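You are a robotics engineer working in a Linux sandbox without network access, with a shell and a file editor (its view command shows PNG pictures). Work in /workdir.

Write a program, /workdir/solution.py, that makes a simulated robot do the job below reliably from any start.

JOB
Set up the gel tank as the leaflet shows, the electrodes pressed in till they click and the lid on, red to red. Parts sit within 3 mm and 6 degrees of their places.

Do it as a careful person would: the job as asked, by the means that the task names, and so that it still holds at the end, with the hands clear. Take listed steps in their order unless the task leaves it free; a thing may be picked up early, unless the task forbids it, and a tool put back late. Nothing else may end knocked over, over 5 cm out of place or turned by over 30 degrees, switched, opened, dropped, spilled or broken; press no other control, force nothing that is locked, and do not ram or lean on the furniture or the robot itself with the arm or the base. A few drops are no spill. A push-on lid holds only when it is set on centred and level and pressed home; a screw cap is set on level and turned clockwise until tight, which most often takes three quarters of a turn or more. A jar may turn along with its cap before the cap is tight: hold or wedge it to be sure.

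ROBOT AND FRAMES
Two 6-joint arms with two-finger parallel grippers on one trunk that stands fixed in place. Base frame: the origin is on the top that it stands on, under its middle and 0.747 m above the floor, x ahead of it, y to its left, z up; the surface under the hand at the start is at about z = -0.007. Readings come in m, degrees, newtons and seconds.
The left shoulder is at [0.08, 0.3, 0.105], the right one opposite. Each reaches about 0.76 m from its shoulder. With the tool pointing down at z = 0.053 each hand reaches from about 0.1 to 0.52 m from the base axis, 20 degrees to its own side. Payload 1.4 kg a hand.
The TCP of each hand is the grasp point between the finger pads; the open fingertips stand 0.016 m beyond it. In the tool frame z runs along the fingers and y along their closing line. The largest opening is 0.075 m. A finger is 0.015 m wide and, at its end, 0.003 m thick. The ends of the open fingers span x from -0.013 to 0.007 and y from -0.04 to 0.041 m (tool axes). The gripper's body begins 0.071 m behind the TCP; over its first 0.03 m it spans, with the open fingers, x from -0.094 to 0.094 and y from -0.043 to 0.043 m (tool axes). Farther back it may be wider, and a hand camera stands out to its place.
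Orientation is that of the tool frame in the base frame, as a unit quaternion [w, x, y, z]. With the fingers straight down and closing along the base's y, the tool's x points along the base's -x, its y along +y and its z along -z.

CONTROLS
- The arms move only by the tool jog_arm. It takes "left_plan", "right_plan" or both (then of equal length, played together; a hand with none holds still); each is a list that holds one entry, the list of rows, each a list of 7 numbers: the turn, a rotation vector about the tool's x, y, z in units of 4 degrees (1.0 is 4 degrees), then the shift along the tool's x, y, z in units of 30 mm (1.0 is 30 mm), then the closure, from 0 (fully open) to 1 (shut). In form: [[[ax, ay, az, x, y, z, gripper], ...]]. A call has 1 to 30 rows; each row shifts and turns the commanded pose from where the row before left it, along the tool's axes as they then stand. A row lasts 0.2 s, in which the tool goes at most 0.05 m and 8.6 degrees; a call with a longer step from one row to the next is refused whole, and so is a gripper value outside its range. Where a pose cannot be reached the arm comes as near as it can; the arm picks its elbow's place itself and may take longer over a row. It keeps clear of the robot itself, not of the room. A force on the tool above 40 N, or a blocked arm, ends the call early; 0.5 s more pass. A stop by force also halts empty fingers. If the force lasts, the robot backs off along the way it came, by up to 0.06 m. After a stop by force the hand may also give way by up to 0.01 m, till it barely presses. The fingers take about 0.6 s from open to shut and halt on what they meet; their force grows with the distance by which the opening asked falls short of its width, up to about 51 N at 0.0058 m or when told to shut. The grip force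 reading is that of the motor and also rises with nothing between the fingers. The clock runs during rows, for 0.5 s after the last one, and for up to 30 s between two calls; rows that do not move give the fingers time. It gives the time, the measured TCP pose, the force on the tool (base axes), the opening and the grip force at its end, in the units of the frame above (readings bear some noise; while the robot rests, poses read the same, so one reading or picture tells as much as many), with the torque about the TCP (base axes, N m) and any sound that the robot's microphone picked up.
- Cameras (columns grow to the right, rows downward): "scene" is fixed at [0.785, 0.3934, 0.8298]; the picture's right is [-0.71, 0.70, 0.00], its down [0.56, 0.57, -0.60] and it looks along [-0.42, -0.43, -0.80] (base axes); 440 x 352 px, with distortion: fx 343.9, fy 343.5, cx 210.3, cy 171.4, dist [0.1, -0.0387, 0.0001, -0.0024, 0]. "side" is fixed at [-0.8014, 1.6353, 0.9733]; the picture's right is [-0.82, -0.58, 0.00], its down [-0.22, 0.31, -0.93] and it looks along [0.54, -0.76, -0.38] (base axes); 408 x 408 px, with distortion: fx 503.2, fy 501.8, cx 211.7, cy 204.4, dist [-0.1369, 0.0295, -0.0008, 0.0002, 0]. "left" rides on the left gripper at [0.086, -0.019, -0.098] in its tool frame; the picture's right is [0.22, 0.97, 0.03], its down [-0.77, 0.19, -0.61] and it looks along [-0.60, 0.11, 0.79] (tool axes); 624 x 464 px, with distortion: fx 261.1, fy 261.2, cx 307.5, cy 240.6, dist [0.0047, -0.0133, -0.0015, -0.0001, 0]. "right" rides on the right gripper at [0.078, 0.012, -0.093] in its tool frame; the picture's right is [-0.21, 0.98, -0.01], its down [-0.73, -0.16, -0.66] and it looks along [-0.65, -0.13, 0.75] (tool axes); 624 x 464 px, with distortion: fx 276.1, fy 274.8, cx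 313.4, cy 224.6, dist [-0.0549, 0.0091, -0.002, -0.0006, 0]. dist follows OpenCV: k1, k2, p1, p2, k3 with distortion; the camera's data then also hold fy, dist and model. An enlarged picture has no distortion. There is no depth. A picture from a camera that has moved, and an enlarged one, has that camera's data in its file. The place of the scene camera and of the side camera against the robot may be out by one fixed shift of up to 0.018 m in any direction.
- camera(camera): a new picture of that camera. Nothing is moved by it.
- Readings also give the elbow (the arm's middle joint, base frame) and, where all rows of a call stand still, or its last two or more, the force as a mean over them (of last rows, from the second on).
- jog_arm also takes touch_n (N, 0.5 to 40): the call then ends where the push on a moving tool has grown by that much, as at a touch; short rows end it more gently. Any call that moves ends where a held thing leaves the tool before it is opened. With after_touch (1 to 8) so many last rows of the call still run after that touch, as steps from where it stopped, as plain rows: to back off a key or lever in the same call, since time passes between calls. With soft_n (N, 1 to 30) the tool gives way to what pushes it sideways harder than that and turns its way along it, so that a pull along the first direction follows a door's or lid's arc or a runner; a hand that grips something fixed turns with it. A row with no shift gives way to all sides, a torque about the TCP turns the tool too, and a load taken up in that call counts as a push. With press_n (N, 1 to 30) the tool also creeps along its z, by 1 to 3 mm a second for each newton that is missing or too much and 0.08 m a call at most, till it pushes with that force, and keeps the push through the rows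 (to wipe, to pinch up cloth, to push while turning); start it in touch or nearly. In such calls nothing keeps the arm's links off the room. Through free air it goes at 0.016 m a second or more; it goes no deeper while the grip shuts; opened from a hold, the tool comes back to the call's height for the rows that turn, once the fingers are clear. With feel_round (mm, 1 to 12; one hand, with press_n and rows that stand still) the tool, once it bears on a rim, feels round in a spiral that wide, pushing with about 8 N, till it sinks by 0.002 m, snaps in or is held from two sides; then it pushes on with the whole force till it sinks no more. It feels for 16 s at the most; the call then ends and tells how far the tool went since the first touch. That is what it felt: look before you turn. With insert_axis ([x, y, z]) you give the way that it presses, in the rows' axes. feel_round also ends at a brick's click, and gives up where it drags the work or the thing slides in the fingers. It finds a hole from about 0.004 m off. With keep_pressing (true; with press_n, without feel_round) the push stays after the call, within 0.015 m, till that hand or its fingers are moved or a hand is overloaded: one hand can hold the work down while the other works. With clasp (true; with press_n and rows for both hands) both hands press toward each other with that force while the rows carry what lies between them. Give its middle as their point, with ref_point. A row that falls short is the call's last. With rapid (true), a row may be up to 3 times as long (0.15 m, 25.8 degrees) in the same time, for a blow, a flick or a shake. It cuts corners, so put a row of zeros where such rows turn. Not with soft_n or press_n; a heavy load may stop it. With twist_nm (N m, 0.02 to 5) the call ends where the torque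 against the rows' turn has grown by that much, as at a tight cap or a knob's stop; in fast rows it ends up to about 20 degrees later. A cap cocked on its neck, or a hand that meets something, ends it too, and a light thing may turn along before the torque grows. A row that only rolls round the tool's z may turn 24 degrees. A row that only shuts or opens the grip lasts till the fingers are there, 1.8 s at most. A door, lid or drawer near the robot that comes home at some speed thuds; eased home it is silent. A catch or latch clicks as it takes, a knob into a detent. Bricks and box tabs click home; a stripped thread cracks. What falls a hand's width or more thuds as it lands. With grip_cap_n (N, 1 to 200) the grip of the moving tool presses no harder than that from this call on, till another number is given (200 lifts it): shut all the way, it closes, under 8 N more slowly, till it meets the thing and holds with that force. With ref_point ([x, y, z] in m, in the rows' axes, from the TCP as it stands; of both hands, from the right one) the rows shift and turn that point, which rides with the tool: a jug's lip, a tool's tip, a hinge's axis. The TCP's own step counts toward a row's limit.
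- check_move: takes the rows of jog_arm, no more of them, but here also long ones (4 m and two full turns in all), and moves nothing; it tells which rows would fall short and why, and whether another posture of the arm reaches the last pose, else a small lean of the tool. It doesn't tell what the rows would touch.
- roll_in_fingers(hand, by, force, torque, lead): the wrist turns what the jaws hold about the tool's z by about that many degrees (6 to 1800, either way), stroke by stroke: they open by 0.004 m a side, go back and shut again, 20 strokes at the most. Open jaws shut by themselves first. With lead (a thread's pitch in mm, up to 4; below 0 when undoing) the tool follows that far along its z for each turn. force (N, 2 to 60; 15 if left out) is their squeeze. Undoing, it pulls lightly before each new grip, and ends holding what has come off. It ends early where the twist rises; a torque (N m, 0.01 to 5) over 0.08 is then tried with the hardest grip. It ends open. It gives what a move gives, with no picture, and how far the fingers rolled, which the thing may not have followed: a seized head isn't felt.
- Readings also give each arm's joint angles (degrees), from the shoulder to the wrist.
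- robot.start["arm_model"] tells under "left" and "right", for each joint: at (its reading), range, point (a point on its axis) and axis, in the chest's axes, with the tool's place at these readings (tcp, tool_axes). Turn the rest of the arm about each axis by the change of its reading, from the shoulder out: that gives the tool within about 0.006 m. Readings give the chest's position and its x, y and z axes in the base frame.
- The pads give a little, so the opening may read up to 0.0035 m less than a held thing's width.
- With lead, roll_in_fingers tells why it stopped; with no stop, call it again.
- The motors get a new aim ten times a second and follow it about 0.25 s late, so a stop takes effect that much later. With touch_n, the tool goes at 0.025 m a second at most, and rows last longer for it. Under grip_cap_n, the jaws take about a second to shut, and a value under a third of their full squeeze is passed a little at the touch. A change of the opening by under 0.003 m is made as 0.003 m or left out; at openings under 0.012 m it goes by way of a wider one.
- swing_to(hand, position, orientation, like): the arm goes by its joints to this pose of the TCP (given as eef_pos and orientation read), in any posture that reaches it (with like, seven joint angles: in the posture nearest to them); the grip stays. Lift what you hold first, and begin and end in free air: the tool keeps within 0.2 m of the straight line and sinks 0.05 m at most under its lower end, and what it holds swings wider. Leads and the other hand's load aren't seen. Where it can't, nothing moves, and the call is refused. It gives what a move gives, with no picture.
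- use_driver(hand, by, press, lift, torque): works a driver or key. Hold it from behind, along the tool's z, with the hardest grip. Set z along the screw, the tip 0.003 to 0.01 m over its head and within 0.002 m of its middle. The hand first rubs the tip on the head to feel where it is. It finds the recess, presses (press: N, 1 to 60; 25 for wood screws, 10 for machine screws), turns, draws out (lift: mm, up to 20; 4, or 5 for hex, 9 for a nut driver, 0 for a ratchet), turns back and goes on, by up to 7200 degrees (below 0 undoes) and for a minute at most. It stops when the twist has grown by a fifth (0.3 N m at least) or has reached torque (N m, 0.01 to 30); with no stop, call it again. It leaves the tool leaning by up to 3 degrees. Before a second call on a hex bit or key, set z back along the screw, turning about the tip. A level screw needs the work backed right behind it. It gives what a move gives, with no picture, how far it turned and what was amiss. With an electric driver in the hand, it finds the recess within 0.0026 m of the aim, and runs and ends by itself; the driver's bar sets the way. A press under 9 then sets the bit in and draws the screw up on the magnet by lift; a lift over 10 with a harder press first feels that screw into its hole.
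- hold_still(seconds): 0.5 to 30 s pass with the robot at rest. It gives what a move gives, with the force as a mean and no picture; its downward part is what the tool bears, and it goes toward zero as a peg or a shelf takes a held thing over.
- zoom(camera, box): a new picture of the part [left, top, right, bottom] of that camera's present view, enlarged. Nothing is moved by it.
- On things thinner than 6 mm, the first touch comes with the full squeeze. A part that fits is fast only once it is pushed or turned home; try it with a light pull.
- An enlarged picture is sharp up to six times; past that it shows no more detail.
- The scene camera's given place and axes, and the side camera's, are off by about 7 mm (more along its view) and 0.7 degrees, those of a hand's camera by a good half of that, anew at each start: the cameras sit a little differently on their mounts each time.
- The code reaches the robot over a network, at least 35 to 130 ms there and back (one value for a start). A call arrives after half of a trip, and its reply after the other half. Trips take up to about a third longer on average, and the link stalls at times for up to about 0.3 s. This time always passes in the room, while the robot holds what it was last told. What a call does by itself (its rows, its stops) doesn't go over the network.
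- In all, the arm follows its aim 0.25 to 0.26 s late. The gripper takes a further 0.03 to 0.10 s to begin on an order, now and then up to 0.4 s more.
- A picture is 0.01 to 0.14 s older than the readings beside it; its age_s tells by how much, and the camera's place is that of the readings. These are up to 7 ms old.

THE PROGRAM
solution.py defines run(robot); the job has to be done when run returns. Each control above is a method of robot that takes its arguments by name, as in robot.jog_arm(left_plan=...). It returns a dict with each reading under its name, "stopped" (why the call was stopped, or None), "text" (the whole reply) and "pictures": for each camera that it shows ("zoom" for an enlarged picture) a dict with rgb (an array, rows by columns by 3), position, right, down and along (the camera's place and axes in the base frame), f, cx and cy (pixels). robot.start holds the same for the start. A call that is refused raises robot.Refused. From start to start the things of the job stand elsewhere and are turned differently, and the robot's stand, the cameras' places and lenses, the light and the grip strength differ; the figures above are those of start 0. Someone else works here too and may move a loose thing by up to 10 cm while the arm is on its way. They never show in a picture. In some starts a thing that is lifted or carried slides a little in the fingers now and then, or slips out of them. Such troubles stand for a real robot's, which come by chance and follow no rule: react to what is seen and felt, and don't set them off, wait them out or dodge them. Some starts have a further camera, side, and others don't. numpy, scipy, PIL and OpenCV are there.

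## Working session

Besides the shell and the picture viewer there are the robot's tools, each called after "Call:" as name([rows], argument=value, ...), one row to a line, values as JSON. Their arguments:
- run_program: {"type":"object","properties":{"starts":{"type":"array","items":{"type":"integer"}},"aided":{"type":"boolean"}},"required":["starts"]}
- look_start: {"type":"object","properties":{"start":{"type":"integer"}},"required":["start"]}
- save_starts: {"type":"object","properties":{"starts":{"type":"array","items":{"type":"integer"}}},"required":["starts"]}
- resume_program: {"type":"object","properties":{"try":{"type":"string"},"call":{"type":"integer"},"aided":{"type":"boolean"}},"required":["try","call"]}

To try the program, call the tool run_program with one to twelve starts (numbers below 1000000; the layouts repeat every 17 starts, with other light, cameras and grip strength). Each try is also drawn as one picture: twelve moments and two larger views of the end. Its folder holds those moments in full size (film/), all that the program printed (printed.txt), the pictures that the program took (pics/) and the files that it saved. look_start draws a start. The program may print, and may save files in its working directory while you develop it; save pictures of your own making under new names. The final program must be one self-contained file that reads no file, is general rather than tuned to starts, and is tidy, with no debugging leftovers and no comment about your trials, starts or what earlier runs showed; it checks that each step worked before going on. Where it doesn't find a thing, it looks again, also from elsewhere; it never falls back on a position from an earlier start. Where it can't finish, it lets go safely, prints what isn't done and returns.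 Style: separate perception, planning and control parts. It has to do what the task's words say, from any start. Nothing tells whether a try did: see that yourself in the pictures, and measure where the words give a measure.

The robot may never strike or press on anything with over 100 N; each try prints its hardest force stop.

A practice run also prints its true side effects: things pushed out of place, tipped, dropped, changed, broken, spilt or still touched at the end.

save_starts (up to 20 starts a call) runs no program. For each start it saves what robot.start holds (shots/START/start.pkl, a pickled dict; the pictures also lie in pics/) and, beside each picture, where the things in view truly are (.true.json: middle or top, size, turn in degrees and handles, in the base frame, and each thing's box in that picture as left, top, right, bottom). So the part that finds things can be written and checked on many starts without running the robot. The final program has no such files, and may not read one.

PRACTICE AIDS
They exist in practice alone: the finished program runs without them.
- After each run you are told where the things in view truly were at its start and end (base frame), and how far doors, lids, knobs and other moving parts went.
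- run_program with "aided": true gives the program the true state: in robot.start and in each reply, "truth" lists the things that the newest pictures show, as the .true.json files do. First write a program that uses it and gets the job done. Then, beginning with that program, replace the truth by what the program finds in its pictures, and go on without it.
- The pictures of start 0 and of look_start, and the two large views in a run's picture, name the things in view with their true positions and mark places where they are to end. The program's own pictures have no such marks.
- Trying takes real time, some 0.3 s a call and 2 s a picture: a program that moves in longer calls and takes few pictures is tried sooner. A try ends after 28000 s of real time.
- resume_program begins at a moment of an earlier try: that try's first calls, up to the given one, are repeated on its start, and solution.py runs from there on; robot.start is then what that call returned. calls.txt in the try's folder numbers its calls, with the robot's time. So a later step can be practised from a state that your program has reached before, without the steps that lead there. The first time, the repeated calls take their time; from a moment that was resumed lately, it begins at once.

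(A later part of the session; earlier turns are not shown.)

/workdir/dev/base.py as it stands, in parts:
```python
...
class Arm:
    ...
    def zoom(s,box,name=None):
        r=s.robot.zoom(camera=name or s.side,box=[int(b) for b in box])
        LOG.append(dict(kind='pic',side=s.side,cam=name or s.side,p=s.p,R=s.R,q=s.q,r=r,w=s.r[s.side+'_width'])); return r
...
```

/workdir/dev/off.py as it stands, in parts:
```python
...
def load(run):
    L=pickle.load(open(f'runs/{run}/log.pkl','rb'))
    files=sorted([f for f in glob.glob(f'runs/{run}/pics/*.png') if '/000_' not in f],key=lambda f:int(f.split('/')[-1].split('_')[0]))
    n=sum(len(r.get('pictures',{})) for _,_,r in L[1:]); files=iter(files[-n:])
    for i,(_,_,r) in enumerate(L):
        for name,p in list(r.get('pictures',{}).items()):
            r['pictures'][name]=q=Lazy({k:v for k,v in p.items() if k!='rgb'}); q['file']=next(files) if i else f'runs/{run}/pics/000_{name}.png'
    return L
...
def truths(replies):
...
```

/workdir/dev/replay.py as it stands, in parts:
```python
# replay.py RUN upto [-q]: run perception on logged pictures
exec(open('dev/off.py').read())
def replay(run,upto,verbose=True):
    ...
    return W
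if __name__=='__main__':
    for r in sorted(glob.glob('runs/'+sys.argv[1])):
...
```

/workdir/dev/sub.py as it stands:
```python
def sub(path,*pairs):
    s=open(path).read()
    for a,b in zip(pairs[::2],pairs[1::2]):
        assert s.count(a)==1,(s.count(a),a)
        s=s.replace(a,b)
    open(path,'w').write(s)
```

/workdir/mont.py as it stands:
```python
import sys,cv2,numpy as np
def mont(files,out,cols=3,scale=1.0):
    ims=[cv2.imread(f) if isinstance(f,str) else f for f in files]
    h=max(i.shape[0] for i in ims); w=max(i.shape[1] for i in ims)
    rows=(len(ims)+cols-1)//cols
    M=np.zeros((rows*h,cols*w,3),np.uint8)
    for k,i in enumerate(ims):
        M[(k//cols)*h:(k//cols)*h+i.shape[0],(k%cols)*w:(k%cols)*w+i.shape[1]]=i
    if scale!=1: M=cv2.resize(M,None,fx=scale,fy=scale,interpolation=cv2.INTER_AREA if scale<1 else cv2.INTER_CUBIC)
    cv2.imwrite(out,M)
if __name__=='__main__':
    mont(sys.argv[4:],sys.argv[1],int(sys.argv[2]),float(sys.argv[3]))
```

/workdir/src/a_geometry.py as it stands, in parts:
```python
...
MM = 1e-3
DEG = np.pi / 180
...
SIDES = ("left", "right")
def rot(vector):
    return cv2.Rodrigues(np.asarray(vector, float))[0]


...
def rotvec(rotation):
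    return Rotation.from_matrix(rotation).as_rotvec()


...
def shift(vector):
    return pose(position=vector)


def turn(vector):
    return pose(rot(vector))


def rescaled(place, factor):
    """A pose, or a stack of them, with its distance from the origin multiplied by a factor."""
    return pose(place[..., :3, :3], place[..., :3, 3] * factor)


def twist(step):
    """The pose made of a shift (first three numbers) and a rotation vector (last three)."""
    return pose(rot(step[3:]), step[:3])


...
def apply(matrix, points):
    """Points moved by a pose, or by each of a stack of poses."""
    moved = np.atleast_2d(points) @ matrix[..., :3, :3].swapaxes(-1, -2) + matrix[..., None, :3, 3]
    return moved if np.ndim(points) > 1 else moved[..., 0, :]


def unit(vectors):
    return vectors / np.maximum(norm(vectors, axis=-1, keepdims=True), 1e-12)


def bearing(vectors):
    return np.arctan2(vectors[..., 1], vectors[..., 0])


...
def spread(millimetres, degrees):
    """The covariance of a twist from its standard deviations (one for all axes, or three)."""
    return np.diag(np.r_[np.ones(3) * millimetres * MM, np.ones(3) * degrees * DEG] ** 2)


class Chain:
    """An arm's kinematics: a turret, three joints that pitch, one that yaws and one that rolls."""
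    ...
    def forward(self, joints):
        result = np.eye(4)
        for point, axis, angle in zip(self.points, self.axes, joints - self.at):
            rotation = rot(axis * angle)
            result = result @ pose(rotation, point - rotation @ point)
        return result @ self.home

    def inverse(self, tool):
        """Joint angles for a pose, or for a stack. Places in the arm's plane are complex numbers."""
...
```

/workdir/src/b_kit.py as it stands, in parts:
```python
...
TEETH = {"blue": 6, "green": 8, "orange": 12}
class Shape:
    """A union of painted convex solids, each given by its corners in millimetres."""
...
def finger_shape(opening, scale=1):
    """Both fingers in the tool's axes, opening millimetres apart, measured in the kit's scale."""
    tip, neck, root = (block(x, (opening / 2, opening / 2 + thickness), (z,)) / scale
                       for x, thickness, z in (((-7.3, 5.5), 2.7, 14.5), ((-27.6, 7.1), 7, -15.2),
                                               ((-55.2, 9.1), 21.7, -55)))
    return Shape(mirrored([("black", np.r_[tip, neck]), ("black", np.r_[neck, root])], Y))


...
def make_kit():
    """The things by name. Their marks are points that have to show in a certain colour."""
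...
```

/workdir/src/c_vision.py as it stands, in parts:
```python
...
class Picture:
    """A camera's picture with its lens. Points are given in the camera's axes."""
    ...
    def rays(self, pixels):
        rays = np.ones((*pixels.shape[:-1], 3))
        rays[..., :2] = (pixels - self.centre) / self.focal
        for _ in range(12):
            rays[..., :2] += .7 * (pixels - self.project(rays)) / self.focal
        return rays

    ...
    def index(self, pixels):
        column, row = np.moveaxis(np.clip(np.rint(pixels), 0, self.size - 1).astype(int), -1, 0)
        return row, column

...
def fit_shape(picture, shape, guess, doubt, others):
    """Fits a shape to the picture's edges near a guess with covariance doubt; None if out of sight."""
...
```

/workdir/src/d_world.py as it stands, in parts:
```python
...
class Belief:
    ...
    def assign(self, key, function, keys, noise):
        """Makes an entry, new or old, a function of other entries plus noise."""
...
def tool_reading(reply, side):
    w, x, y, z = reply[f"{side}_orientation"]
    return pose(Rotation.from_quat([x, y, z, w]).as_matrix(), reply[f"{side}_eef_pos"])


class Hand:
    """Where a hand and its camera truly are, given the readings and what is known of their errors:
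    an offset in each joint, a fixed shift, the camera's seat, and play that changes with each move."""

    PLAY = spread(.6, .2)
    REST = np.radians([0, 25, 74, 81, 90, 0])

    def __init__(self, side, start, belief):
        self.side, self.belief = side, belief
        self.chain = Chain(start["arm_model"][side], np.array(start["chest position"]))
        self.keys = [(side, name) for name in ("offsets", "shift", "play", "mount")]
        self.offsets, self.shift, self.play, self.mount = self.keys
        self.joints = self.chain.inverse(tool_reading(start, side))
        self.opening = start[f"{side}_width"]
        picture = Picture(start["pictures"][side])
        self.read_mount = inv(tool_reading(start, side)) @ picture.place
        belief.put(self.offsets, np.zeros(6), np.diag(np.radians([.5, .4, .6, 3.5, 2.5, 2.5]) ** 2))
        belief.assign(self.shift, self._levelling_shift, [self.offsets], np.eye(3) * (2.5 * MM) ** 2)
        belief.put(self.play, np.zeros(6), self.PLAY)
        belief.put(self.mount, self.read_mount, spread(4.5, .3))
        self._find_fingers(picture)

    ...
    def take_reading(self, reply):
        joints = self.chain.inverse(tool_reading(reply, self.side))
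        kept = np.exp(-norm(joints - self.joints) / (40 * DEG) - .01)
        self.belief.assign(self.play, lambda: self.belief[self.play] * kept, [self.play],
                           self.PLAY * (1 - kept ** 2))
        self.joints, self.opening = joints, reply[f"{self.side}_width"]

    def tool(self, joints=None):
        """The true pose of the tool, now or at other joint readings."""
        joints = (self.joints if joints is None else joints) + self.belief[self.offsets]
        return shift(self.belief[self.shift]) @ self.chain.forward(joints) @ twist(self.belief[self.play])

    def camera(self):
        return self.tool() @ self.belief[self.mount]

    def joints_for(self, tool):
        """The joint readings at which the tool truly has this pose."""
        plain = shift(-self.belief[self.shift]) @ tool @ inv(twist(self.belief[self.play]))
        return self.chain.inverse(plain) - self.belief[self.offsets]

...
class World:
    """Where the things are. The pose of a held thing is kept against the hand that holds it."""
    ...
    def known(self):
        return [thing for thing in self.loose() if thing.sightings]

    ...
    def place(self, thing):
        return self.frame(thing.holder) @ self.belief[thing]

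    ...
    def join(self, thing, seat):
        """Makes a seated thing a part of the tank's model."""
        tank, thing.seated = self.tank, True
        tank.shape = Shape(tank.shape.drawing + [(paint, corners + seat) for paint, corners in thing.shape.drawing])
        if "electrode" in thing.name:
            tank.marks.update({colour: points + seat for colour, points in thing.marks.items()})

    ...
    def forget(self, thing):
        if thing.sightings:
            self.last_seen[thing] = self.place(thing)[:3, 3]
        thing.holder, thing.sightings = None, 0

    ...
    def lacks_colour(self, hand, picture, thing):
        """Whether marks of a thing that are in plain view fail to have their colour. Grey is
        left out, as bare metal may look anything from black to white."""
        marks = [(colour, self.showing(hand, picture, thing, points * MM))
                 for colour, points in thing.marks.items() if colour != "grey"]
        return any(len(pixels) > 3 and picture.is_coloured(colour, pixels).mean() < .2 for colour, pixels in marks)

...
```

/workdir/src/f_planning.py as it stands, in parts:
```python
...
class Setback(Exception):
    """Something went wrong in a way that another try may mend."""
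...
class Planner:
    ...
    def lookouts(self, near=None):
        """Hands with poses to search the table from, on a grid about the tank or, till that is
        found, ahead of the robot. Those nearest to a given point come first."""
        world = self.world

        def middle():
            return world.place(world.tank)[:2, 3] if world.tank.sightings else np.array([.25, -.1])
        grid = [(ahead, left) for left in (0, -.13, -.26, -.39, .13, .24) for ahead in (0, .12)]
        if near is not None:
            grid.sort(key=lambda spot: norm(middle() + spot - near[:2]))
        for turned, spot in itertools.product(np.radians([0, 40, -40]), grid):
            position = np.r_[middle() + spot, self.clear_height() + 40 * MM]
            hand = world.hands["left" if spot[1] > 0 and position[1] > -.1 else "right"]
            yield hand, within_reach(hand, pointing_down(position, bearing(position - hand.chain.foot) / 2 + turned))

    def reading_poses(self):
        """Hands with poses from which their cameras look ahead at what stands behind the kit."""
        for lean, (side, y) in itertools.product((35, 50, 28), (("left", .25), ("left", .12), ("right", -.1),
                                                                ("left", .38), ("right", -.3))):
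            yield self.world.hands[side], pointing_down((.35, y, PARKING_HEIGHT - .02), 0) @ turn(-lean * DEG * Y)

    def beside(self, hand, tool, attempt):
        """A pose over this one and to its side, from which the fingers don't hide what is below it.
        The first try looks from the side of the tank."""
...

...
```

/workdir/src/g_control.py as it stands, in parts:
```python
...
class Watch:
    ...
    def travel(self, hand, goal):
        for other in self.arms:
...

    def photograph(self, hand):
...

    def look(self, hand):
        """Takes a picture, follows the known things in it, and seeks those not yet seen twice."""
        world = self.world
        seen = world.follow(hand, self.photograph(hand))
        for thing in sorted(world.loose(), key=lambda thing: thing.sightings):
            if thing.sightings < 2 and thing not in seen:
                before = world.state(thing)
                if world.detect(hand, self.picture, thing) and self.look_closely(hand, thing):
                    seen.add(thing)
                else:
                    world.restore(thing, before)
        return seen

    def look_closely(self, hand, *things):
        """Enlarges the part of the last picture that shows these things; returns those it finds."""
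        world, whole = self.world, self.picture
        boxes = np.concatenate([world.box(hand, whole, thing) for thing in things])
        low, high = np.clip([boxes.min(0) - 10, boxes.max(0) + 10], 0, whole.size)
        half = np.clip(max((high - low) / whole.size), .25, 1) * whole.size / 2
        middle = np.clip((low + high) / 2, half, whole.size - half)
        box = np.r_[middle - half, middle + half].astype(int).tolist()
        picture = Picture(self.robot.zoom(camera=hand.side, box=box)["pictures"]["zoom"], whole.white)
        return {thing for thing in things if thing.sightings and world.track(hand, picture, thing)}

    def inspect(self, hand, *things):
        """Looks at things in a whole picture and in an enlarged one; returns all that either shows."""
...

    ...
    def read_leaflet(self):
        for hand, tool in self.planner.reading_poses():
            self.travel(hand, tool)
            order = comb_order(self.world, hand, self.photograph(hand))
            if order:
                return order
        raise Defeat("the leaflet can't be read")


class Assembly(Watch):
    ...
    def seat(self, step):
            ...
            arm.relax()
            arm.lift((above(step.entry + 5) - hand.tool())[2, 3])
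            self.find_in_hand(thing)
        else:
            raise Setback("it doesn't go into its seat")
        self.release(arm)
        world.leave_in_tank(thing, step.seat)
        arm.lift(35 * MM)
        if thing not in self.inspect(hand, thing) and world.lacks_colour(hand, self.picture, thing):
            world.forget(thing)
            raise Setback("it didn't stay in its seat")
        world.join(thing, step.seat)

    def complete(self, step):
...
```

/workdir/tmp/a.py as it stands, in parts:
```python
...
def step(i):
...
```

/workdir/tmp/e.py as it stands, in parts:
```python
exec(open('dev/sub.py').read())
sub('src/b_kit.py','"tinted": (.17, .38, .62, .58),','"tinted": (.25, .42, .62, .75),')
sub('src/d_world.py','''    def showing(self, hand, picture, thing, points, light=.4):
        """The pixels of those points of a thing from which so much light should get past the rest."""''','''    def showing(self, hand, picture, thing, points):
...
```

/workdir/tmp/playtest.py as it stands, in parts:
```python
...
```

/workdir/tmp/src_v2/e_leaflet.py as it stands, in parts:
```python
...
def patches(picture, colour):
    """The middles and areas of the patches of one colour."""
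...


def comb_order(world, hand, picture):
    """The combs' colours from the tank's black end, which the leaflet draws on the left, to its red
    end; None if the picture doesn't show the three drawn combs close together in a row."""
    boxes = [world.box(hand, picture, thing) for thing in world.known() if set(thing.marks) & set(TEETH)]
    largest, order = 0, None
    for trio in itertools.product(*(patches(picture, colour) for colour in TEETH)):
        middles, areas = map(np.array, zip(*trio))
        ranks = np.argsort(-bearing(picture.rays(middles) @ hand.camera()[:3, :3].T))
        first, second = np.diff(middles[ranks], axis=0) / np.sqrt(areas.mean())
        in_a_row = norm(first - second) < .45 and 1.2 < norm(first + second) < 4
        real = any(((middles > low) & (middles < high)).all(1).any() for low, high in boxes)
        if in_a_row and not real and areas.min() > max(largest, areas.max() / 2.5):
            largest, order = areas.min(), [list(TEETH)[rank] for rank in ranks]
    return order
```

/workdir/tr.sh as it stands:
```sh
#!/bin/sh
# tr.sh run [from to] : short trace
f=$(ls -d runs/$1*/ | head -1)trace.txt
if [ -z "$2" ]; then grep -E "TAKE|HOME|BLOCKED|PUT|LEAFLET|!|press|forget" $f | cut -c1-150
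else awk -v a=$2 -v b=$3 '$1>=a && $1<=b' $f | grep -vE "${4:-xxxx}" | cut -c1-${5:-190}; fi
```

```bash
cd /workdir && export OMP_NUM_THREADS=1; python3 dev/replay.py 013_start34 0 | cut -c1-230; cat tmp/play.py
```

```text
true scale 0.936 s0.970±0.040 t0.0±7.0 dq[0. 0. 0. 0. 0. 0.]±[3.5 2.5 2.5] m[ 5.5 -4.  -0.2]
5 right seen [] missed [] s0.970±0.040 t0.0±7.0 dq[0. 0. 0. 0. 0. 0.]±[3.5 2.5 2.5] m[ 5.5 -4.  -0.2]
    found tank True [ 4.  1. -3. -2.] s0.942±0.024 t-2.3±5.7 dq[ 0.  -0.1 -0.2 -6.3 -0.   0.2]±[0.8 0.6 2.4] m[ 5.5 -4.  -0.2]
    found lid True [ 8. -3. -1. -2.] s0.941±0.024 t-2.1±5.6 dq[ 0.  -0.1 -0.2 -6.3 -0.   0.1]±[0.8 0.5 2.4] m[ 5.5 -4.  -0.2]
    found red electrode True [ 9.  3. -1. -2.] s0.942±0.024 t-2.0±5.6 dq[ 0.  -0.1 -0.2 -6.3 -0.   0.1]±[0.8 0.5 2.3] m[ 5.5 -4.  -0.2]
    found black electrode True [11.  4. -1. -1.] s0.941±0.023 t-1.6±5.5 dq[ 0.  -0.1 -0.2 -6.3 -0.  -0. ]±[0.8 0.5 2.2] m[ 5.5 -4.  -0.2]
    found green comb True [-1. -2. -1. -2.] s0.941±0.023 t-1.5±5.5 dq[ 0.  -0.1 -0.2 -6.3 -0.1 -0.1]±[0.8 0.5 2.2] m[ 5.5 -4.  -0.2]
    found orange comb True [-1. -0. -0. -1.] s0.941±0.023 t-1.5±5.4 dq[ 0.  -0.1 -0.2 -6.3 -0.1 -0.2]±[0.8 0.5 2.2] m[ 5.4 -4.  -0.2]
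13 right seen ['lid'] missed [] s0.903±0.011 t7.0±3.6 dq[-0.   0.1 -0.1 -6.5 -0.4 -2.6]±[0.8 0.4 0.5] m[ 5.4 -4.  -0.2]
    found tray True [-15.  10.  12.   1.] s0.903±0.011 t6.9±3.6 dq[-0.   0.  -0.1 -6.5 -0.4 -2.6]±[0.8 0.4 0.5] m[ 5.4 -4.  -0.2]
16 right seen ['green', 'orang', 'lid', 'tank'] missed [] s0.919±0.008 t3.8±2.9 dq[-0.1 -0.1  0.1 -6.5 -1.  -3.2]±[0.7 0.3 0.3] m[ 5.5 -4.2 -0.2]
    found blue comb True [3. 6. 2. 2.] s0.920±0.008 t3.9±2.9 dq[-0.1 -0.1  0.1 -6.5 -1.  -3.2]±[0.7 0.3 0.3] m[ 5.5 -4.2 -0.2]
    found first gate True [ 1. 11.  2.  1.] s0.919±0.008 t3.9±2.9 dq[-0.1 -0.1  0.1 -6.5 -1.  -3.2]±[0.7 0.3 0.3] m[ 5.5 -4.3 -0.2]
22 right seen ['first', 'tray', 'lid'] missed [] s0.918±0.006 t4.3±2.8 dq[-0.1 -0.1  0.1 -6.3 -1.  -3. ]±[0.7 0.3 0.3] m[ 5.4 -4.5 -0.2]
    found second gate True [-2.  7.  5.  1.] s0.919±0.006 t4.1±2.7 dq[-0.1 -0.1  0.1 -6.3 -1.  -3. ]±[0.7 0.3 0.3] m[ 5.4 -4.5 -0.2]
26 right seen ['orang', 'lid', 'first', 'tank', 'tray', 'green', 'secon', 'blue '] missed [] s0.922±0.005 t4.2±2.6 dq[-0.1 -0.2  0.1 -6.4 -1.2 -2.8]±[0.7 0.2 0.3] m[ 5.6 -4.6 -0.1]
29 right seen ['secon', 'first', 'blue '] missed [] s0.920±0.005 t4.3±2.6 dq[-0.1 -0.2  0.2 -6.3 -1.1 -2.6]±[0.7 0.2 0.3] m[ 5.5 -4.8 -0.1]
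31 right seen ['secon', 'green', 'first', 'blue '] missed [] s0.921±0.005 t4.2±2.6 dq[-0.1 -0.3  0.2 -6.4 -1.  -2.6]±[0.7 0.2 0.3] m[ 5.6 -4.8 -0.1]
33 right seen ['secon'] missed ['first'] s0.921±0.005 t4.2±2.6 dq[-0.1 -0.3  0.2 -6.3 -1.  -2.5]±[0.7 0.2 0.3] m[ 5.6 -4.8 -0.1]
36 left seen ['red e', 'lid', 'black', 'secon', 'tank'] missed [] s0.918±0.004 t5.1±2.0 dq[ 0.3 -0.  -0.  -0.8  2.2 -0.9]±[0.7 0.4 0.7] m[3.1 2.2 1.9]
013_start34 seen 29 missed 1 scale 0.918/0.936 tan4:-1,1,4,0 tra3:-8,4,9,0 lid6:-6,0,7,1 red2:-2,-3,5,0 bla2:-1,-4,5,1 blu4:1,4,4,0 gre4:1,4,4,0 ora3:0,4,5,1 fir5:-0,6,4,0 sec6:-2,5,5,0
import sys; __name__='x'
exec(open('dev/replay.py').read())
Hand.PLAY=spread(3,.8)
run=sys.argv[1]; L=load(run); TT=truths([l[2] for l in L[:40]]); W=World(L[0][2]); W.belief.put('scale',[TT['lid'][0]['size'][0]/.22],np.eye(1)*1e-6); out=[]
for i,(n,k,r) in enumerate(L[:int(sys.argv[2])]):
    if n=='jog_arm':
        h=W.hands[list(k)[0][:-5]]; q0=h.joints; h.take_reading(r)
    if n=='camera':
        h=W.hands[k['camera']]; P=Picture(r['pictures'][h.side]); seen=W.follow(h,P)
        for t in W.loose():
            if not t.sightings: W.detect(h,P,t)
        if h.side=='right':
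            W.belief.assign(('v',i),h.tool,h.keys,spread(.01,.01)); out.append((i,h.joints,len(seen),np.sign(h.joints-q0)))
h=W.hands['right']; W.belief.mean[h.play]=np.zeros(6); print(np.degrees(W.belief[h.offsets]).round(1))
for i,q,n,d in out:
    T=h.tool(q); e=np.kron(np.eye(2),T[:3,:3])@between(T,W.belief[('v',i)])*([1e3]*3+[57.3]*3)
    print(i,n,T[:3,3].round(2),np.degrees(q).round(0),d,e.round(1))
```

```bash
cd /workdir && export OMP_NUM_THREADS=1; cat > tmp/kin_data.py <<'E'
exec(open('dev/off.py').read())
out={}
for run in sys.argv[2:]:
    L=load(run); S=pickle.load(open(f'runs/{run}/snap.pkl','rb')); K=make_kit(); W=World(L[0][2]); rows=[]; sc=truths([l[2] for l in L[:40]])['lid'][0]['size'][0]/.22
    prev={s:W.hands[s].joints for s in SIDES}; lag={}
    for i,(n,k,r) in enumerate(L):
        if n=='camera': white=Picture(r['pictures'][k['camera']]).white
        if i not in S or n!='zoom': continue
        s=S[i]; TT=truths([L[i-1][2],r]); P=Picture(r['pictures']['zoom'],white); K['tank'].shape=Shape(s['tank']) if len(s['tank'])!=len(K['tank'].shape.drawing) else K['tank'].shape
        tool=inv(s['mount']); tool[:3,3]/=s['scale']
        for name in s['ok']:
            if name not in s['things']: continue
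            ts=TT.get('gate' if 'gate' in name else name)
            if not ts: continue
            sh=make_kit()[name].shape if name=='tank' else K[name].shape
            c=sh.high*Z/2; t=min(ts,key=lambda t:norm(apply(s['places'][name],c*sc)-t['centre']))
            if norm(apply(s['places'][name],c*sc)-t['centre'])>.03: continue
            fit=fit_shape(P,K[name].shape,s['things'][name],spread(1.5,1),[(finger_shape(round(s['opening']/MM),round(s['scale'],2)),tool)]+[(K[m].shape,U) for m,U in s['things'].items() if m!=name])
            if fit is None or fit.quality<.4: continue
            T=rescaled(fit.place@shift(c),sc)
            rows.append(dict(i=i,side=s['side'],q=s['joints'],name=name,T=T,c=np.array(t['centre']),yaw=t['yaw'],held=s['opening']<.016 and norm(T[:3,3])<.2))
    out[run]=dict(rows=rows,start={k:v for k,v in L[0][2].items() if k in('arm_model','chest position')},mount={s:W.hands[s].read_mount for s in SIDES},mount2={s:W.belief[W.hands[s].mount] for s in SIDES})
    print(run,len(rows),flush=True)
pickle.dump(out,open(sys.argv[1],'wb'))
E
(python3 tmp/kin_data.py tmp/kin1.pkl 013_start34 013_start36 012_start26 &  python3 tmp/kin_data.py tmp/kin2.pkl 013_start39 013_start46 013_start45; wait)
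cat > tmp/kin_fit.py <<'E'
exec(open('dev/off.py').read())
from scipy.optimize import least_squares
D={**pickle.load(open('tmp/kin1.pkl','rb')),**pickle.load(open('tmp/kin2.pkl','rb'))}
def fit(d,side,extra):
    ch=Chain(d['start']['arm_model'][side],np.array(d['start']['chest position'])); rows=[r for r in d['rows'] if r['side']==side and norm(r['T'][:3,3])<.3]
    names=sorted({r['name'].split()[-1] for r in rows})
    sig=dict(dq=np.radians([1,1,1,4,3,3]),b=np.ones(3)*.03,m=np.array([.001]*3+[.008]*3),z=np.ones(len(names))*.002)
    if 'gain' in extra: sig['g']=np.ones(6)*.02
    if 'base' in extra: sig['r']=np.ones(3)*.02
    if 'link' in extra: sig['l']=np.ones(3)*.005
    keys=list(sig); S=np.concatenate([sig[k] for k in keys]); cut=np.cumsum([len(sig[k]) for k in keys])[:-1]
    def res(x):
        p=dict(zip(keys,np.split(x*S,cut))); out=[]
        for r in rows:
            q=r['q']+p['dq']+p.get('g',0)*(r['q']-Hand.REST)
            F=ch.forward(q)
            if 'l' in p:
                e=rot(Z*q[0]*ch.axes[0,2])
                u=e@rot(ch.axes[1]*(q[1]-ch.at[1]))@unit(ch.points[2]-ch.points[1]); v=e@rot(ch.axes[1]*(q[1]-ch.at[1]))@rot(ch.axes[2]*(q[2]-ch.at[2]))@unit(ch.points[3]-ch.points[2])
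                F=shift(e@X*p['l'][0]+u*p['l'][1]+v*p['l'][2])@F
            T=shift(p['b']+ch.foot)@turn(p.get('r',np.zeros(3)))@shift(-ch.foot)@F@d['mount2'][side]@twist(p['m'])@r['T']
            e=(T[:3,3]-r['c']+Z*p['z'][names.index(r['name'].split()[-1])])/1e-3
            a=rotvec(T[:3,:3]@rot(-Z*r['yaw']*DEG))/(.4*DEG) if r['name']=='tank' else np.zeros(3)
            out.append(np.r_[e,a])
        return np.r_[np.ravel(out),x]
    s=least_squares(res,np.zeros(len(S)),loss='soft_l1',max_nfev=30); R=s.fun[:-len(S)].reshape(-1,6); p=dict(zip(keys,np.split(s.x*S,cut)))
    print('  ',extra,'cost %.0f'%s.cost,'rms',np.sqrt((R[:,:3]**2).mean(0)).round(2),'dq',np.degrees(p['dq']).round(1),'b',(p['b']*1e3).round(0),*[f"{k} {(p[k]*u).round(1)}" for k,u in(('g',100),('r',57.3),('l',1e3)) if k in p],flush=True)
    return rows,R
if __name__=='__main__':
  for run,d in D.items():
    print(run)
    for extra in('','gain','base','link'): fit(d,'right',extra)
E
python3 tmp/kin_fit.py
```

```text
013_start39 100
013_start34 110
013_start46 104
013_start36 98
013_start45 47
012_start26 340
013_start34
    cost 103 rms [2.05 0.74 1.03] dq [ 0.2  0.3 -0.3 -6.4 -0.6 -1.5] b [-27.  -4.   3.]
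   gain cost 84 rms [1.92 0.74 0.65] dq [ 0.2 -0.5 -0.1 -5.9 -0.5 -1.5] b [-25.  -3.  -1.] g [ 0.5  2.7  0.7  0.1 -1.3 -0.1]
   base cost 96 rms [2.03 0.7  1.  ] dq [ 0.1  1.4 -0.3 -6.7 -0.8 -1.5] b [-26.  -4.   3.] r [ 0.5 -1.   0.1]
   link cost 90 rms [1.82 0.82 0.76] dq [ 0.3  0.7 -0.9 -6.6 -0.6 -1.5] b [-26.  -4.  -1.] l [-5.9  3.8  0.3]
013_start36
    cost 83 rms [0.63 0.63 1.02] dq [ 0.3  0.  -0.2  1.5  0.5 -0.2] b [ 5. -0. -5.]
   gain cost 73 rms [0.62 0.62 0.9 ] dq [ 0.4 -0.1 -0.5  1.7  0.6 -0.2] b [ 5. -0. -6.] g [-0.3  1.3  0.2 -0.6 -0.1 -0.1]
   base cost 58 rms [0.63 0.55 0.73] dq [ 0.   0.9 -0.1  1.3  0.2 -0.4] b [ 7. -1. -4.] r [-0.1 -1.1  0.1]
   link cost 72 rms [0.62 0.59 0.94] dq [ 0.4  0.3 -0.6  1.3  0.8 -0.2] b [ 6. -0. -6.] l [-2.8  1.7 -1.2]
012_start26
    cost 130 rms [0.48 0.57 0.57] dq [-0.  -0.3  0.6  0.3 -0.8  0.6] b [ 3. -3. -3.]
   gain cost 119 rms [0.47 0.56 0.53] dq [-0.  -0.4 -0.4  1.3 -0.7  0.6] b [ 4. -2. -5.] g [ 0.   1.1  0.4 -1.2 -1.7  0.1]
   base cost 113 rms [0.47 0.54 0.47] dq [-0.1  0.7  0.5  0.3 -1.1  0.4] b [ 5. -3. -3.] r [ 0.  -1.  -0.1]
   link cost 122 rms [0.48 0.56 0.53] dq [-0.  -0.   0.1  0.4 -0.7  0.6] b [ 4. -2. -4.] l [-4.1  1.2  1.3]
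013_start39
    cost 84 rms [0.73 0.74 0.88] dq [ 0.5  0.1 -0.2  5.7  0.   3. ] b [22. -5. -9.]
   gain cost 76 rms [0.72 0.71 0.85] dq [ 0.6 -0.2 -0.3  5.8  0.   3.1] b [22. -5. -9.] g [-0.2  0.7 -0.2 -1.  -2.1  0. ]
   base cost 75 rms [0.72 0.73 0.79] dq [ 0.2  0.5 -0.1  5.5 -0.2  2.9] b [22. -6. -8.] r [-0.1 -0.6  0.2]
   link cost 81 rms [0.74 0.74 0.86] dq [ 0.6  0.2 -0.4  5.5  0.1  3.1] b [22. -5. -9.] l [-2.6 -0.1  0.3]
013_start46
    cost 65 rms [0.59 0.65 0.7 ] dq [ 0.4 -0.1 -0.2 -0.7  1.4 -1. ] b [-4.  2. -2.]
   gain cost 57 rms [0.58 0.58 0.65] dq [ 0.5 -0.4  0.2 -0.9  1.5 -0.9] b [-3.  2. -2.] g [ 0.1  0.9 -0.1 -0.1 -1.7  0.2]
   base cost 62 rms [0.6  0.63 0.67] dq [ 0.2  0.3 -0.1 -0.8  1.4 -1. ] b [-3.  2. -2.] r [ 0.1 -0.5  0.2]
   link cost 60 rms [0.58 0.64 0.63] dq [ 0.5  0.2 -0.5 -1.   1.4 -0.8] b [-4.  2. -2.] l [-3.3  0.1  0.9]
013_start45
    cost 38 rms [0.55 0.68 0.84] dq [ 0.3  0.  -0.2  0.2  0.7  0.6] b [ 0.  0. -1.]
   gain cost 28 rms [0.46 0.65 0.64] dq [ 0.3  0.1  0.  -0.1  0.8  0.6] b [-2.  0. -1.] g [-0.7  1.  -0.4  0.2 -0.1  0. ]
   base cost 25 rms [0.54 0.59 0.62] dq [ 0.   0.9 -0.1  0.   0.5  0.5] b [ 1.  0. -2.] r [ 0.1 -1.2  0.1]
   link cost 29 rms [0.54 0.62 0.64] dq [ 0.2  0.6 -0.9 -0.1  0.9  0.6] b [ 1.  0. -2.] l [-4.8  0.8 -1.7]
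```

```bash
cd /workdir && export OMP_NUM_THREADS=1; cat > tmp/k2.py <<'E'
__name__='x'
exec(open('tmp/kin_fit.py').read())
rows,R=fit(D['013_start34'],'right','')
for r,e in zip(rows,R):
    if abs(e[0])>1.3 or r['i']<40: print(r['i'],r['name'][:7],int(r['held']),np.degrees(r['q']).round(0),(r['T'][:3,3]*1e3).round(0),e.round(1))
E
python3 tmp/k2.py
```

```text
    cost 103 rms [2.05 0.74 1.03] dq [ 0.2  0.3 -0.3 -6.4 -0.6 -1.5] b [-27.  -4.   3.]
6 tank 0 [43.  8. 92. 78. 90. 20.] [ -1. -49. 253.] [ 0.7  0.3 -0.5 -0.1  0.2  0. ]
11 orange  0 [43.  8. 92. 78. 90. 20.] [-183.  -62.  223.] [ 0.   0.  -0.6  0.   0.   0. ]
17 blue co 0 [21.  9. 89. 85. 90. 10.] [-130.  -60.  241.] [ 0.8 -2.1 -0.8  0.   0.   0. ]
19 tank 0 [21.  9. 89. 85. 90. 10.] [127. -81. 224.] [ 0.7 -0.5 -0.8 -0.3  1.1 -0.2]
20 orange  0 [21.  9. 89. 85. 90. 10.] [-58. -76. 231.] [-0.3 -1.2 -0.2  0.   0.   0. ]
24 second  0 [14. 27. 64. 84. 90.  8.] [-108.  -73.  229.] [-2.6 -0.9  0.5  0.   0.   0. ]
27 green c 0 [-5.  6. 93. 85. 91. -0.] [ 74. -73. 230.] [ 1.3 -0.7 -1.3  0.   0.   0. ]
149 tray 0 [ 17.  37.  57.  78.  79. -38.] [-77. -56. 207.] [-8.3  1.1  3.1  0.   0.   0. ]
153 tray 0 [ 13.  45.  55.  73.  78. -41.] [-35. -19. 171.] [-10.5   2.2   4.1   0.    0.    0. ]
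166 tray 1 [ 13.  44.  56.  73.  78. -41.] [-37.   3. 160.] [-10.7   1.1   5.    0.    0.    0. ]
197 tray 1 [ 42.   7. 104.  65.  76. -53.] [-37.   3. 160.] [ 1.5 -0.9 -0.2  0.   0.   0. ]
218 first g 0 [ -4.  22.  79.  74.  85. -23.] [-47. -60. 197.] [ 1.9 -1.2 -0.5  0.   0.   0. ]
222 first g 0 [ -9.  28.  81.  67.  85. -28.] [ -5. -30. 159.] [ 1.4 -1.  -0.   0.   0.   0. ]
263 second  0 [  7.  30.  68.  82.  90. -10.] [-41. -58. 197.] [-3.2 -0.1  1.2  0.   0.   0. ]
267 second  0 [  2.  34.  72.  75.  89. -15.] [ -3. -31. 161.] [-3.2 -0.3  0.9  0.   0.   0. ]
275 second  1 [  2.  32.  74.  74.  89. -15.] [ -4.  -9. 144.] [-3.1 -0.3  0.9  0.   0.   0. ]
```

```bash
cd /workdir; export OMP_NUM_THREADS=1; cat > tmp/k3.py <<'E'
exec(open('dev/off.py').read())
for run,idx in (('013_start34',(0,6,17,24,149,153,166,197,218,263,267)),('013_start39',(0,6,17,24,130,149,153,166,197,218,263,267))):
    L=pickle.load(open(f'runs/{run}/log.pkl','rb')); ch=Chain(L[0][2]['arm_model']['right'],np.array(L[0][2]['chest position']))
    print(run,L[0][2]['arm_model']['right']['tcp'],L[0][2]['chest position'],ch.points.round(4).tolist(),ch.axes.round(3).tolist())
    for i in idx:
        r=[l[2] for l in L[:i+1] if 'right_joint angles' in l[2]][-1]; T=tool_reading(r,'right'); q=np.radians(r['right_joint angles'])[Chain.JOINTS]
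        print(i,np.degrees(q).round(1),np.degrees(ch.inverse(T)-q).round(1),((ch.forward(q)-T)[:3,3]*1e3).round(1),((ch.forward(ch.inverse(T))-T)[:3,3]*1e3).round(1))
E
python3 tmp/k3.py
```

```text
013_start34 [0.3984, -0.2963, 0.0238] [0.0001, 0.0001, 0.105] [[0.0601, -0.2999, 0.0641], [0.0801, -0.2997, 0.105], [0.1955, -0.2989, 0.3425], [0.4464, -0.297, 0.3684], [0.4847, -0.2967, 0.2938], [0.4446, -0.2968, 0.2591]] [[0.0, 0.0, 1.0], [-0.007, 1.0, 0.0], [-0.007, 1.0, 0.0], [-0.007, 1.0, 0.0], [-1.0, -0.008, 0.016], [-0.016, 0.005, -1.0]]
0 [ 0.4 25.9 71.9 83.1 89.7  0.4] [ 0.   0.1 -0.  -0.  -0.  -0.1] [-0.2 -0.2  0.3] [ 0. -0.  0.]
6 [43.   7.6 91.8 77.6 90.  20. ] [ 0.   0.  -0.1  0.1 -0.   0.1] [ 0.2 -0.2 -0.4] [-0.  0. -0.]
17 [21.3  8.8 89.3 85.  89.9 10.2] [-0.   0.  -0.   0.1  0.  -0.1] [ 0.2  0.4 -0.1] [-0.  0. -0.]
24 [14.3 27.5 63.5 83.8 89.9  8.2] [ 0.  -0.2  0.2 -0.1  0.1 -0.1] [ 0.3  0.2 -0.3] [ 0. -0. -0.]
149 [ 17.2  37.4  57.2  77.5  79.4 -38.1] [ 0.  -0.1  0.   0.1  0.  -0. ] [ 0.3  0.  -0.4] [ 0. -0.  0.]
153 [ 13.4  45.3  55.   72.5  77.6 -41.5] [-0.   0.  -0.   0.1  0.1  0. ] [0.1 0.5 0.2] [ 0. -0.  0.]
166 [ 13.4  44.3  55.8  72.7  77.7 -41.4] [-0.  -0.1  0.2 -0.1 -0.  -0. ] [0.4 0.1 0.3] [ 0. -0.  0.]
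197 [ 41.6   6.6 104.   65.3  75.6 -53.4] [ 0.   0.   0.   0.1  0.  -0. ] [0.4 0.1 0.3] [-0.  0.  0.]
218 [ -4.3  22.3  78.7  74.4  85.2 -23.3] [-0.1 -0.   0.2 -0.1 -0.  -0.1] [0.1 0.4 0.5] [-0.  0.  0.]
263 [  7.   30.2  67.4  81.9  89.6 -10.2] [ 0.  -0.1  0.1 -0.1  0.  -0. ] [-0.  -0.   0.1] [ 0. -0.  0.]
267 [  1.8  33.6  72.1  74.7  89.2 -14.9] [ 0.1  0.1 -0.   0.1  0.1 -0. ] [ 0.3 -0.2  0.4] [ 0. -0.  0.]
013_start39 [0.3975, -0.296, 0.0203] [-0.0001, -0.0001, 0.105] [[0.0599, -0.3001, 0.0641], [0.0799, -0.2999, 0.105], [0.1921, -0.299, 0.344], [0.4434, -0.2971, 0.3653], [0.4823, -0.2968, 0.2909], [0.4425, -0.2968, 0.256]] [[0.0, 0.0, 1.0], [-0.008, 1.0, 0.0], [-0.008, 1.0, 0.0], [-0.008, 1.0, 0.0], [-1.0, -0.008, 0.008], [-0.009, 0.007, -1.0]]
0 [ 0.4 25.1 73.8 81.6 89.6  0.2] [ 0.1  0.1 -0.1  0.   0.1  0. ] [-0.5 -0.4 -0.1] [-0. -0. -0.]
6 [43.4  8.1 92.3 78.1 89.9 20.1] [-0.  -0.1  0.1 -0.1 -0.   0.1] [-0.  0.  0.] [-0.  0. -0.]
17 [ -0.5  -1.7 100.6  76.1  89.5  -3.4] [-0.  -0.1  0.  -0.1 -0.   0. ] [-0.3  0.  -0.1] [0. 0. 0.]
24 [-19.9  25.6  66.5  77.6  90.4 -12.1] [-0.   0.  -0.1 -0.  -0.  -0. ] [-0.4  0.3 -0.2] [-0. -0. -0.]
130 [ 2.1 31.  76.7 73.9 84.5 93.2] [-0. -0.  0. -0. -0. -0.] [-0.   0.2  0. ] [ 0. -0.  0.]
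149 [ 15.9 -17.5 115.3  75.4  84.4  97.2] [-0.   0.  -0.1  0.  -0.  -0.1] [-0.3 -0.2 -0.5] [-0.  0.  0.]
153 [ 16.  -17.9 115.9  75.6  84.3  97.6] [-0.   0.  -0.1 -0.   0.1  0. ] [-0.6  0.2 -0.2] [-0.  0.  0.]
166 [ 16.1 -17.5 125.8  65.4  84.3  97.5] [ 0.   0.1 -0.1 -0.   0.1  0. ] [-0.4 -0.1 -0. ] [-0.  0.  0.]
197 [38.7  3.7 93.7 71.6 93.6 30. ] [ 0.   0.1  0.  -0.2 -0.1 -0. ] [-0.3 -0.7  0.3] [-0.  0. -0.]
218 [-24.   32.2  72.7  64.6  87.4 -32.3] [ 0.1 -0.1  0.  -0.1  0.1  0.1] [-0.4 -0.2 -0.4] [-0. -0.  0.]
263 [32.6  6.  92.7 75.2 90.  24. ] [ 0.   0.1 -0.1  0.   0.  -0. ] [-0.2 -0.1 -0.1] [-0.  0. -0.]
267 [32.2  6.  92.8 75.  89.7 23.8] [ 0.1  0.  -0.1  0.1  0.1  0.1] [ 0.3 -0.2 -0. ] [-0.  0. -0.]
```

```bash
cd /workdir && export OMP_NUM_THREADS=1; cp -r src tmp/src_v3; python3 - <<'E'
exec(open('dev/sub.py').read())
sub('src/d_world.py',
'''    an offset in each joint, a fixed shift, the camera's seat, and play that changes with each move."""
''','''    an offset in each joint, a fixed shift, the camera's seat, and play that changes with posture,
    the more so the larger the shift is."""
''',
'''        kept = np.exp(-norm(joints - self.joints) / (40 * DEG) - .01)
        self.belief.assign(self.play, lambda: self.belief[self.play] * kept, [self.play],
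                           self.PLAY * (1 - kept ** 2))
''','''        kept = np.exp(-norm(joints - self.joints) / (60 * DEG) - .005)
        drift = np.r_[.2 * self.belief[self.shift], 0, 0, 0]
        self.belief.assign(self.play, lambda: self.belief[self.play] * kept, [self.play],
                           (self.PLAY + np.outer(drift, drift)) * (1 - kept ** 2))
''',
'''    PLAY = spread(.6, .2)''','''    PLAY = spread(.8, .25)''',
'''        joints = (self.joints if joints is None else joints) + self.belief[self.offsets]
        return shift(self.belief[self.shift]) @ self.chain.forward(joints) @ twist(self.belief[self.play])
''','''        joints, play = self.joints if joints is None else joints, self.belief[self.play]
        plain = self.chain.forward(joints + self.belief[self.offsets])
        return shift(self.belief[self.shift] + play[:3]) @ plain @ turn(play[3:])
''',
'''        plain = shift(-self.belief[self.shift]) @ tool @ inv(twist(self.belief[self.play]))
''','''        play = self.belief[self.play]
        plain = shift(-self.belief[self.shift] - play[:3]) @ tool @ turn(-play[3:])
''')
E
python3 tmp/playtest.py .8 .25; ./tr.sh 013_start34 180 215
```

```text
013_start34 n 10 scale err 0.002 mean [3.3 0.6 0.7 0.3] std [1.5 0.9 0.8 0.3]
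013_start35 n 10 scale err 0.002 mean [ 1.8 -0.3 -1.5  0.3] std [0.8 1.4 0.5 0.3]
013_start36 n 10 scale err 0.000 mean [ 1.7  0.9 -0.3 -0. ] std [0.5 0.8 1.1 0.3]
013_start37 n 10 scale err 0.000 mean [ 2.7 -0.7 -1.2 -0.1] std [0.7 1.7 0.6 0.4]
013_start38 n 10 scale err 0.002 mean [ 2.6 -0.4 -1.5 -0.3] std [1.1 1.4 1.2 0.3]
013_start39 n 10 scale err 0.003 mean [ 2.8 -0.2 -1.2 -0. ] std [0.9 1.6 0.8 0.3]
013_start45 n 10 scale err 0.001 mean [ 1.  -0.2 -0.4  0.3] std [0.5 0.9 1.  0.2]
013_start46 n 10 scale err 0.001 mean [ 0.8  0.1  1.  -0.3] std [0.5 0.8 0.6 0.3]
012_start26 n 10 scale err 0.003 mean [ 0.6 -1.   0.2  0.2] std [0.9 0.8 1.2 0.2]
012_start28 n 10 scale err 0.001 mean [-0.   0.7  1.  -0. ] std [1.1 0.8 1.3 0.2]
180    look r tank+0.48/147(0.3,0.2) tray+0.66/247(0.4,0.2) lid+0.57/97(1.6,0.1)
181    zoom r tray+0.64/343(0.4,0.1)
182   move r 1 [265. -79.  97.] err [ 0.5 -0.4  1.3  0.  -0.2  0.1] f [0.0, -0.4, 0.5]  
183    look r tank+0.48/143(0.4,0.1) tray+0.66/246(0.3,0.1) lid+0.58/96(1.1,0.1)
184    zoom r tray+0.69/304(0.2,0.1) tank+0.50/161(0.3,0.2)
185   move r 1 [265. -79.  96.] err [ 0.3  0.7  0.8  0.4 -0.1 -0. ] f [0.0, 0.4, 0.4]  
186   move r 1 [265. -79.  96.] err [-1.2 -0.2 -0.7 -0.1  0.4  0.1] f [-0.4, -1.4, -1.5]  
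187   move r 1 [265. -79.  96.] err [ 0.5  0.2 -0.5 -0.   0.  -0.2] f [0.8, -0.2, 0.1]  
188    look r tank+0.49/145(0.6,0.2) tray+0.66/246(0.2,0.1) lid+0.59/97(1.1,0.1)
189    zoom r tray+0.68/301(0.1,0.1) tank+0.46/168(0.3,0.2)
190   move r 4 [265. -79.  82.] err [ 1.4  0.9  6.6  0.6 -0.6 -0.2] f [-1.8, 0.7, 2.9]  
190 BLOCKED tray [ 2.4 -2.  22.2 -0.7 -0.5 -0.2] scale 0.925
192   move r 2 [266. -77.  97.] err [ 0.4  1.1  1.4  0.3 -0.1  0.2] f [1.4, 1.0, -1.1]  
193    look r tank+0.47/149(0.8,0.2) tray+0.65/246(0.3,0.2) lid+0.57/94(1.6,0.2)
194    zoom r tray+0.63/345(0.5,0.1)
195   move r 1 [266. -82.  97.] err [ 0.9  0.5  0.8  0.1 -0.4  0.1] f [-0.4, 0.6, -0.7]  
196    look r tank+0.51/139(1.3,0.0) tray+0.66/245(0.3,0.1) lid+0.59/94(1.8,0.1)
197    zoom r tray+0.68/302(0.1,0.1) tank+0.47/163(0.3,0.2)
198   move r 1 [266. -82.  96.] err [ 0.9  0.2 -0.1 -0.   0.   0.1] f [-0.9, 0.4, 0.0]  
199   move r 1 [266. -82.  96.] err [-0.8 -0.9 -2.3 -0.2  0.2 -0. ] f [1.9, 1.2, -0.2]  
200   move r 1 [266. -82.  96.] err [-0.8 -0.3  0.3 -0.2  0.3 -0. ] f [-0.9, -0.4, -1.5]  
201   move r 1 [266. -82.  96.] err [-0.5 -0.6  0.1 -0.2  0.1 -0.1] f [0.4, -0.1, 0.1]  
202    look r tank+0.50/143(1.1,0.1) tray+0.66/245(0.2,0.1) lid+0.60/95(0.9,0.1)
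203    zoom r tray+0.68/301(0.1,0.1) tank+0.50/167(0.3,0.2)
204   move r 1 [266. -82.  96.] err [-0.3 -0.3 -0.8 -0.2 -0.1  0.3] f [0.8, 0.5, -0.3]  
205    look r tank+0.48/144(0.7,0.2) tray+0.66/245(0.2,0.1) lid+0.59/97(1.4,0.2)
206    zoom r tray+0.68/301(0.1,0.1) tank+0.49/161(0.4,0.1)
207   move r 1 [266. -82.  96.] err [-0.7 -0.1 -1.   0.1  0.3 -0.1] f [-0.3, 0.3, -1.1]  
208   move r 1 [266. -82.  96.] err [-0.1  0.2  0.5  0.3 -0.1  0.2] f [0.2, -0.7, -1.7]  
209   move r 4 [266. -82.  82.] err [-0.3  0.3  0.2 -0.   0.2  0. ] f [2.8, 2.6, 1.0]  
210   move r 5 [266. -82.  64.] err [-0.3  0.3  3.1  0.1  0.1 -0. ] f [-0.4, -0.1, 0.6]  
210 HOME tray [-1.1  0.3  0.   0.1 -0.1 -0. ] scale 0.925
212   grip 0.0114 0.1 [265.6 -81.8  68.2] f [-0.4, -0.9, -0.3] 
213   move r 5 [266. -82. 103.] err [ 1.8  1.6  1.8  0.4 -0.6  0.1] f [1.1, 0.1, 0.8]  
214    look r tank+0.48/154(0.6,0.4) tray+0.55/231(0.5,0.4) lid+0.55/104(1.7,0.1)
215    zoom r tray+0.65/345(0.4,0.3)
215 TAKE first gate right lean -12 open 20 [ 431. -367.    3.]
```

```bash
cd /workdir && export OMP_NUM_THREADS=1; python3 - <<'E'
exec(open('dev/sub.py').read())
s=open('src/e_leaflet.py').read()
s=s[:s.index('def comb_order')]+'''def drawn_combs(world, hand, picture):
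    """Each drawing of the three combs close together in a row: its size, and the combs' colours from
    the tank's black end, which the leaflet draws on the left, to its red end."""
    boxes = [world.box(hand, picture, thing) for thing in world.known() if set(thing.marks) & set(TEETH)]
    for trio in itertools.product(*(patches(picture, colour) for colour in TEETH)):
        middles, areas = map(np.array, zip(*trio))
        ranks = np.argsort(-bearing(picture.rays(middles) @ hand.camera()[:3, :3].T))
        first, second = np.diff(middles[ranks], axis=0) / np.sqrt(areas.mean())
        in_a_row = norm(first - second) < .45 and 1.2 < norm(first + second) < 4
        real = any(((middles > low) & (middles < high)).all(1).any() for low, high in boxes)
        if in_a_row and not real and areas.min() > areas.max() / 2.5:
            yield areas.min(), [list(TEETH)[rank] for rank in ranks]
'''
open('src/e_leaflet.py','w').write(s)
sub('src/g_control.py',
'''    def look(self, hand):''','''    def enlarge(self, hand, middle, share):
        """A new picture of that share of the last picture's width and height, about a pixel."""
        half = share * self.picture.size / 2
        middle = np.clip(middle, half, self.picture.size - half)
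        box = np.r_[middle - half, middle + half].astype(int).tolist()
        return Picture(self.robot.zoom(camera=hand.side, box=box)["pictures"]["zoom"], self.picture.white)

    def look(self, hand):''',
'''        half = np.clip(max((high - low) / whole.size), .25, 1) * whole.size / 2
        middle = np.clip((low + high) / 2, half, whole.size - half)
        box = np.r_[middle - half, middle + half].astype(int).tolist()
        picture = Picture(self.robot.zoom(camera=hand.side, box=box)["pictures"]["zoom"], whole.white)
''','''        picture = self.enlarge(hand, (low + high) / 2, max(.25, *(high - low) / whole.size))
''',
'''        for hand, tool in self.planner.reading_poses():
            self.travel(hand, tool)
            order = comb_order(self.world, hand, self.photograph(hand))
            if order:
                return order
''','''        """The order of the combs in the leaflet's largest drawing of them."""
        for hand, tool in self.planner.reading_poses():
            self.travel(hand, tool)
            size = self.photograph(hand).size
            tiles = [self.enlarge(hand, size * (across, .3), .5) for across in (.25, .5, .75)]
            drawings = [drawing for tile in tiles for drawing in drawn_combs(self.world, hand, tile)]
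            if drawings:
                return max(drawings)[1]
''',
'''        if thing not in self.inspect(hand, thing) and world.lacks_colour(hand, self.picture, thing):
            world.forget(thing)
            raise Setback("it didn't stay in its seat")
        world.join(thing, step.seat)
''','''        self.check_seated(hand, thing)
        world.join(thing, step.seat)

    def check_seated(self, hand, thing):
        """Makes sure, from above or else from either side, that a part has stayed in its seat."""
        views = [self.planner.beside(hand, hand.tool(), attempt) for attempt in range(2)]
        while thing not in self.inspect(hand, thing):
            if not views:
                self.world.forget(thing)
                raise Setback("it didn't stay in its seat")
            thing.misses = 0
            self.travel(hand, views.pop())
''')
sub('src/f_planning.py',
'''        grid = [(ahead, left) for left in (0, -.13, -.26, -.39, .13, .24) for ahead in (0, .12)]
''','''        grid = [(ahead, left) for ahead, row in ((0, (0, -.13, -.26)), (.12, (-.26, -.13, 0)), (0, (.13,)),
                                                 (.12, (.13, -.39)), (0, (-.39, .24)), (.12, (.24,))) for left in row]
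''')
E
./build.sh; ls shots; python3 - <<'E'
import sys; sys.path.insert(0,'/workdir')
import cv2,glob
from mont import mont
ims=[cv2.resize(cv2.imread(glob.glob(f'/workdir/shots/{k}/pics/*left.png')[0]),(312,232)) for k in range(20)]
for k,im in enumerate(ims): cv2.putText(im,str(k),(5,25),0,.8,(0,0,255),2)
mont(ims,'/workdir/tmp/m.png',5,1)
E
```

```text
0
1
10
11
12
13
14
15
16
17
18
19
2
25
3
4
5
6
7
8
9
```

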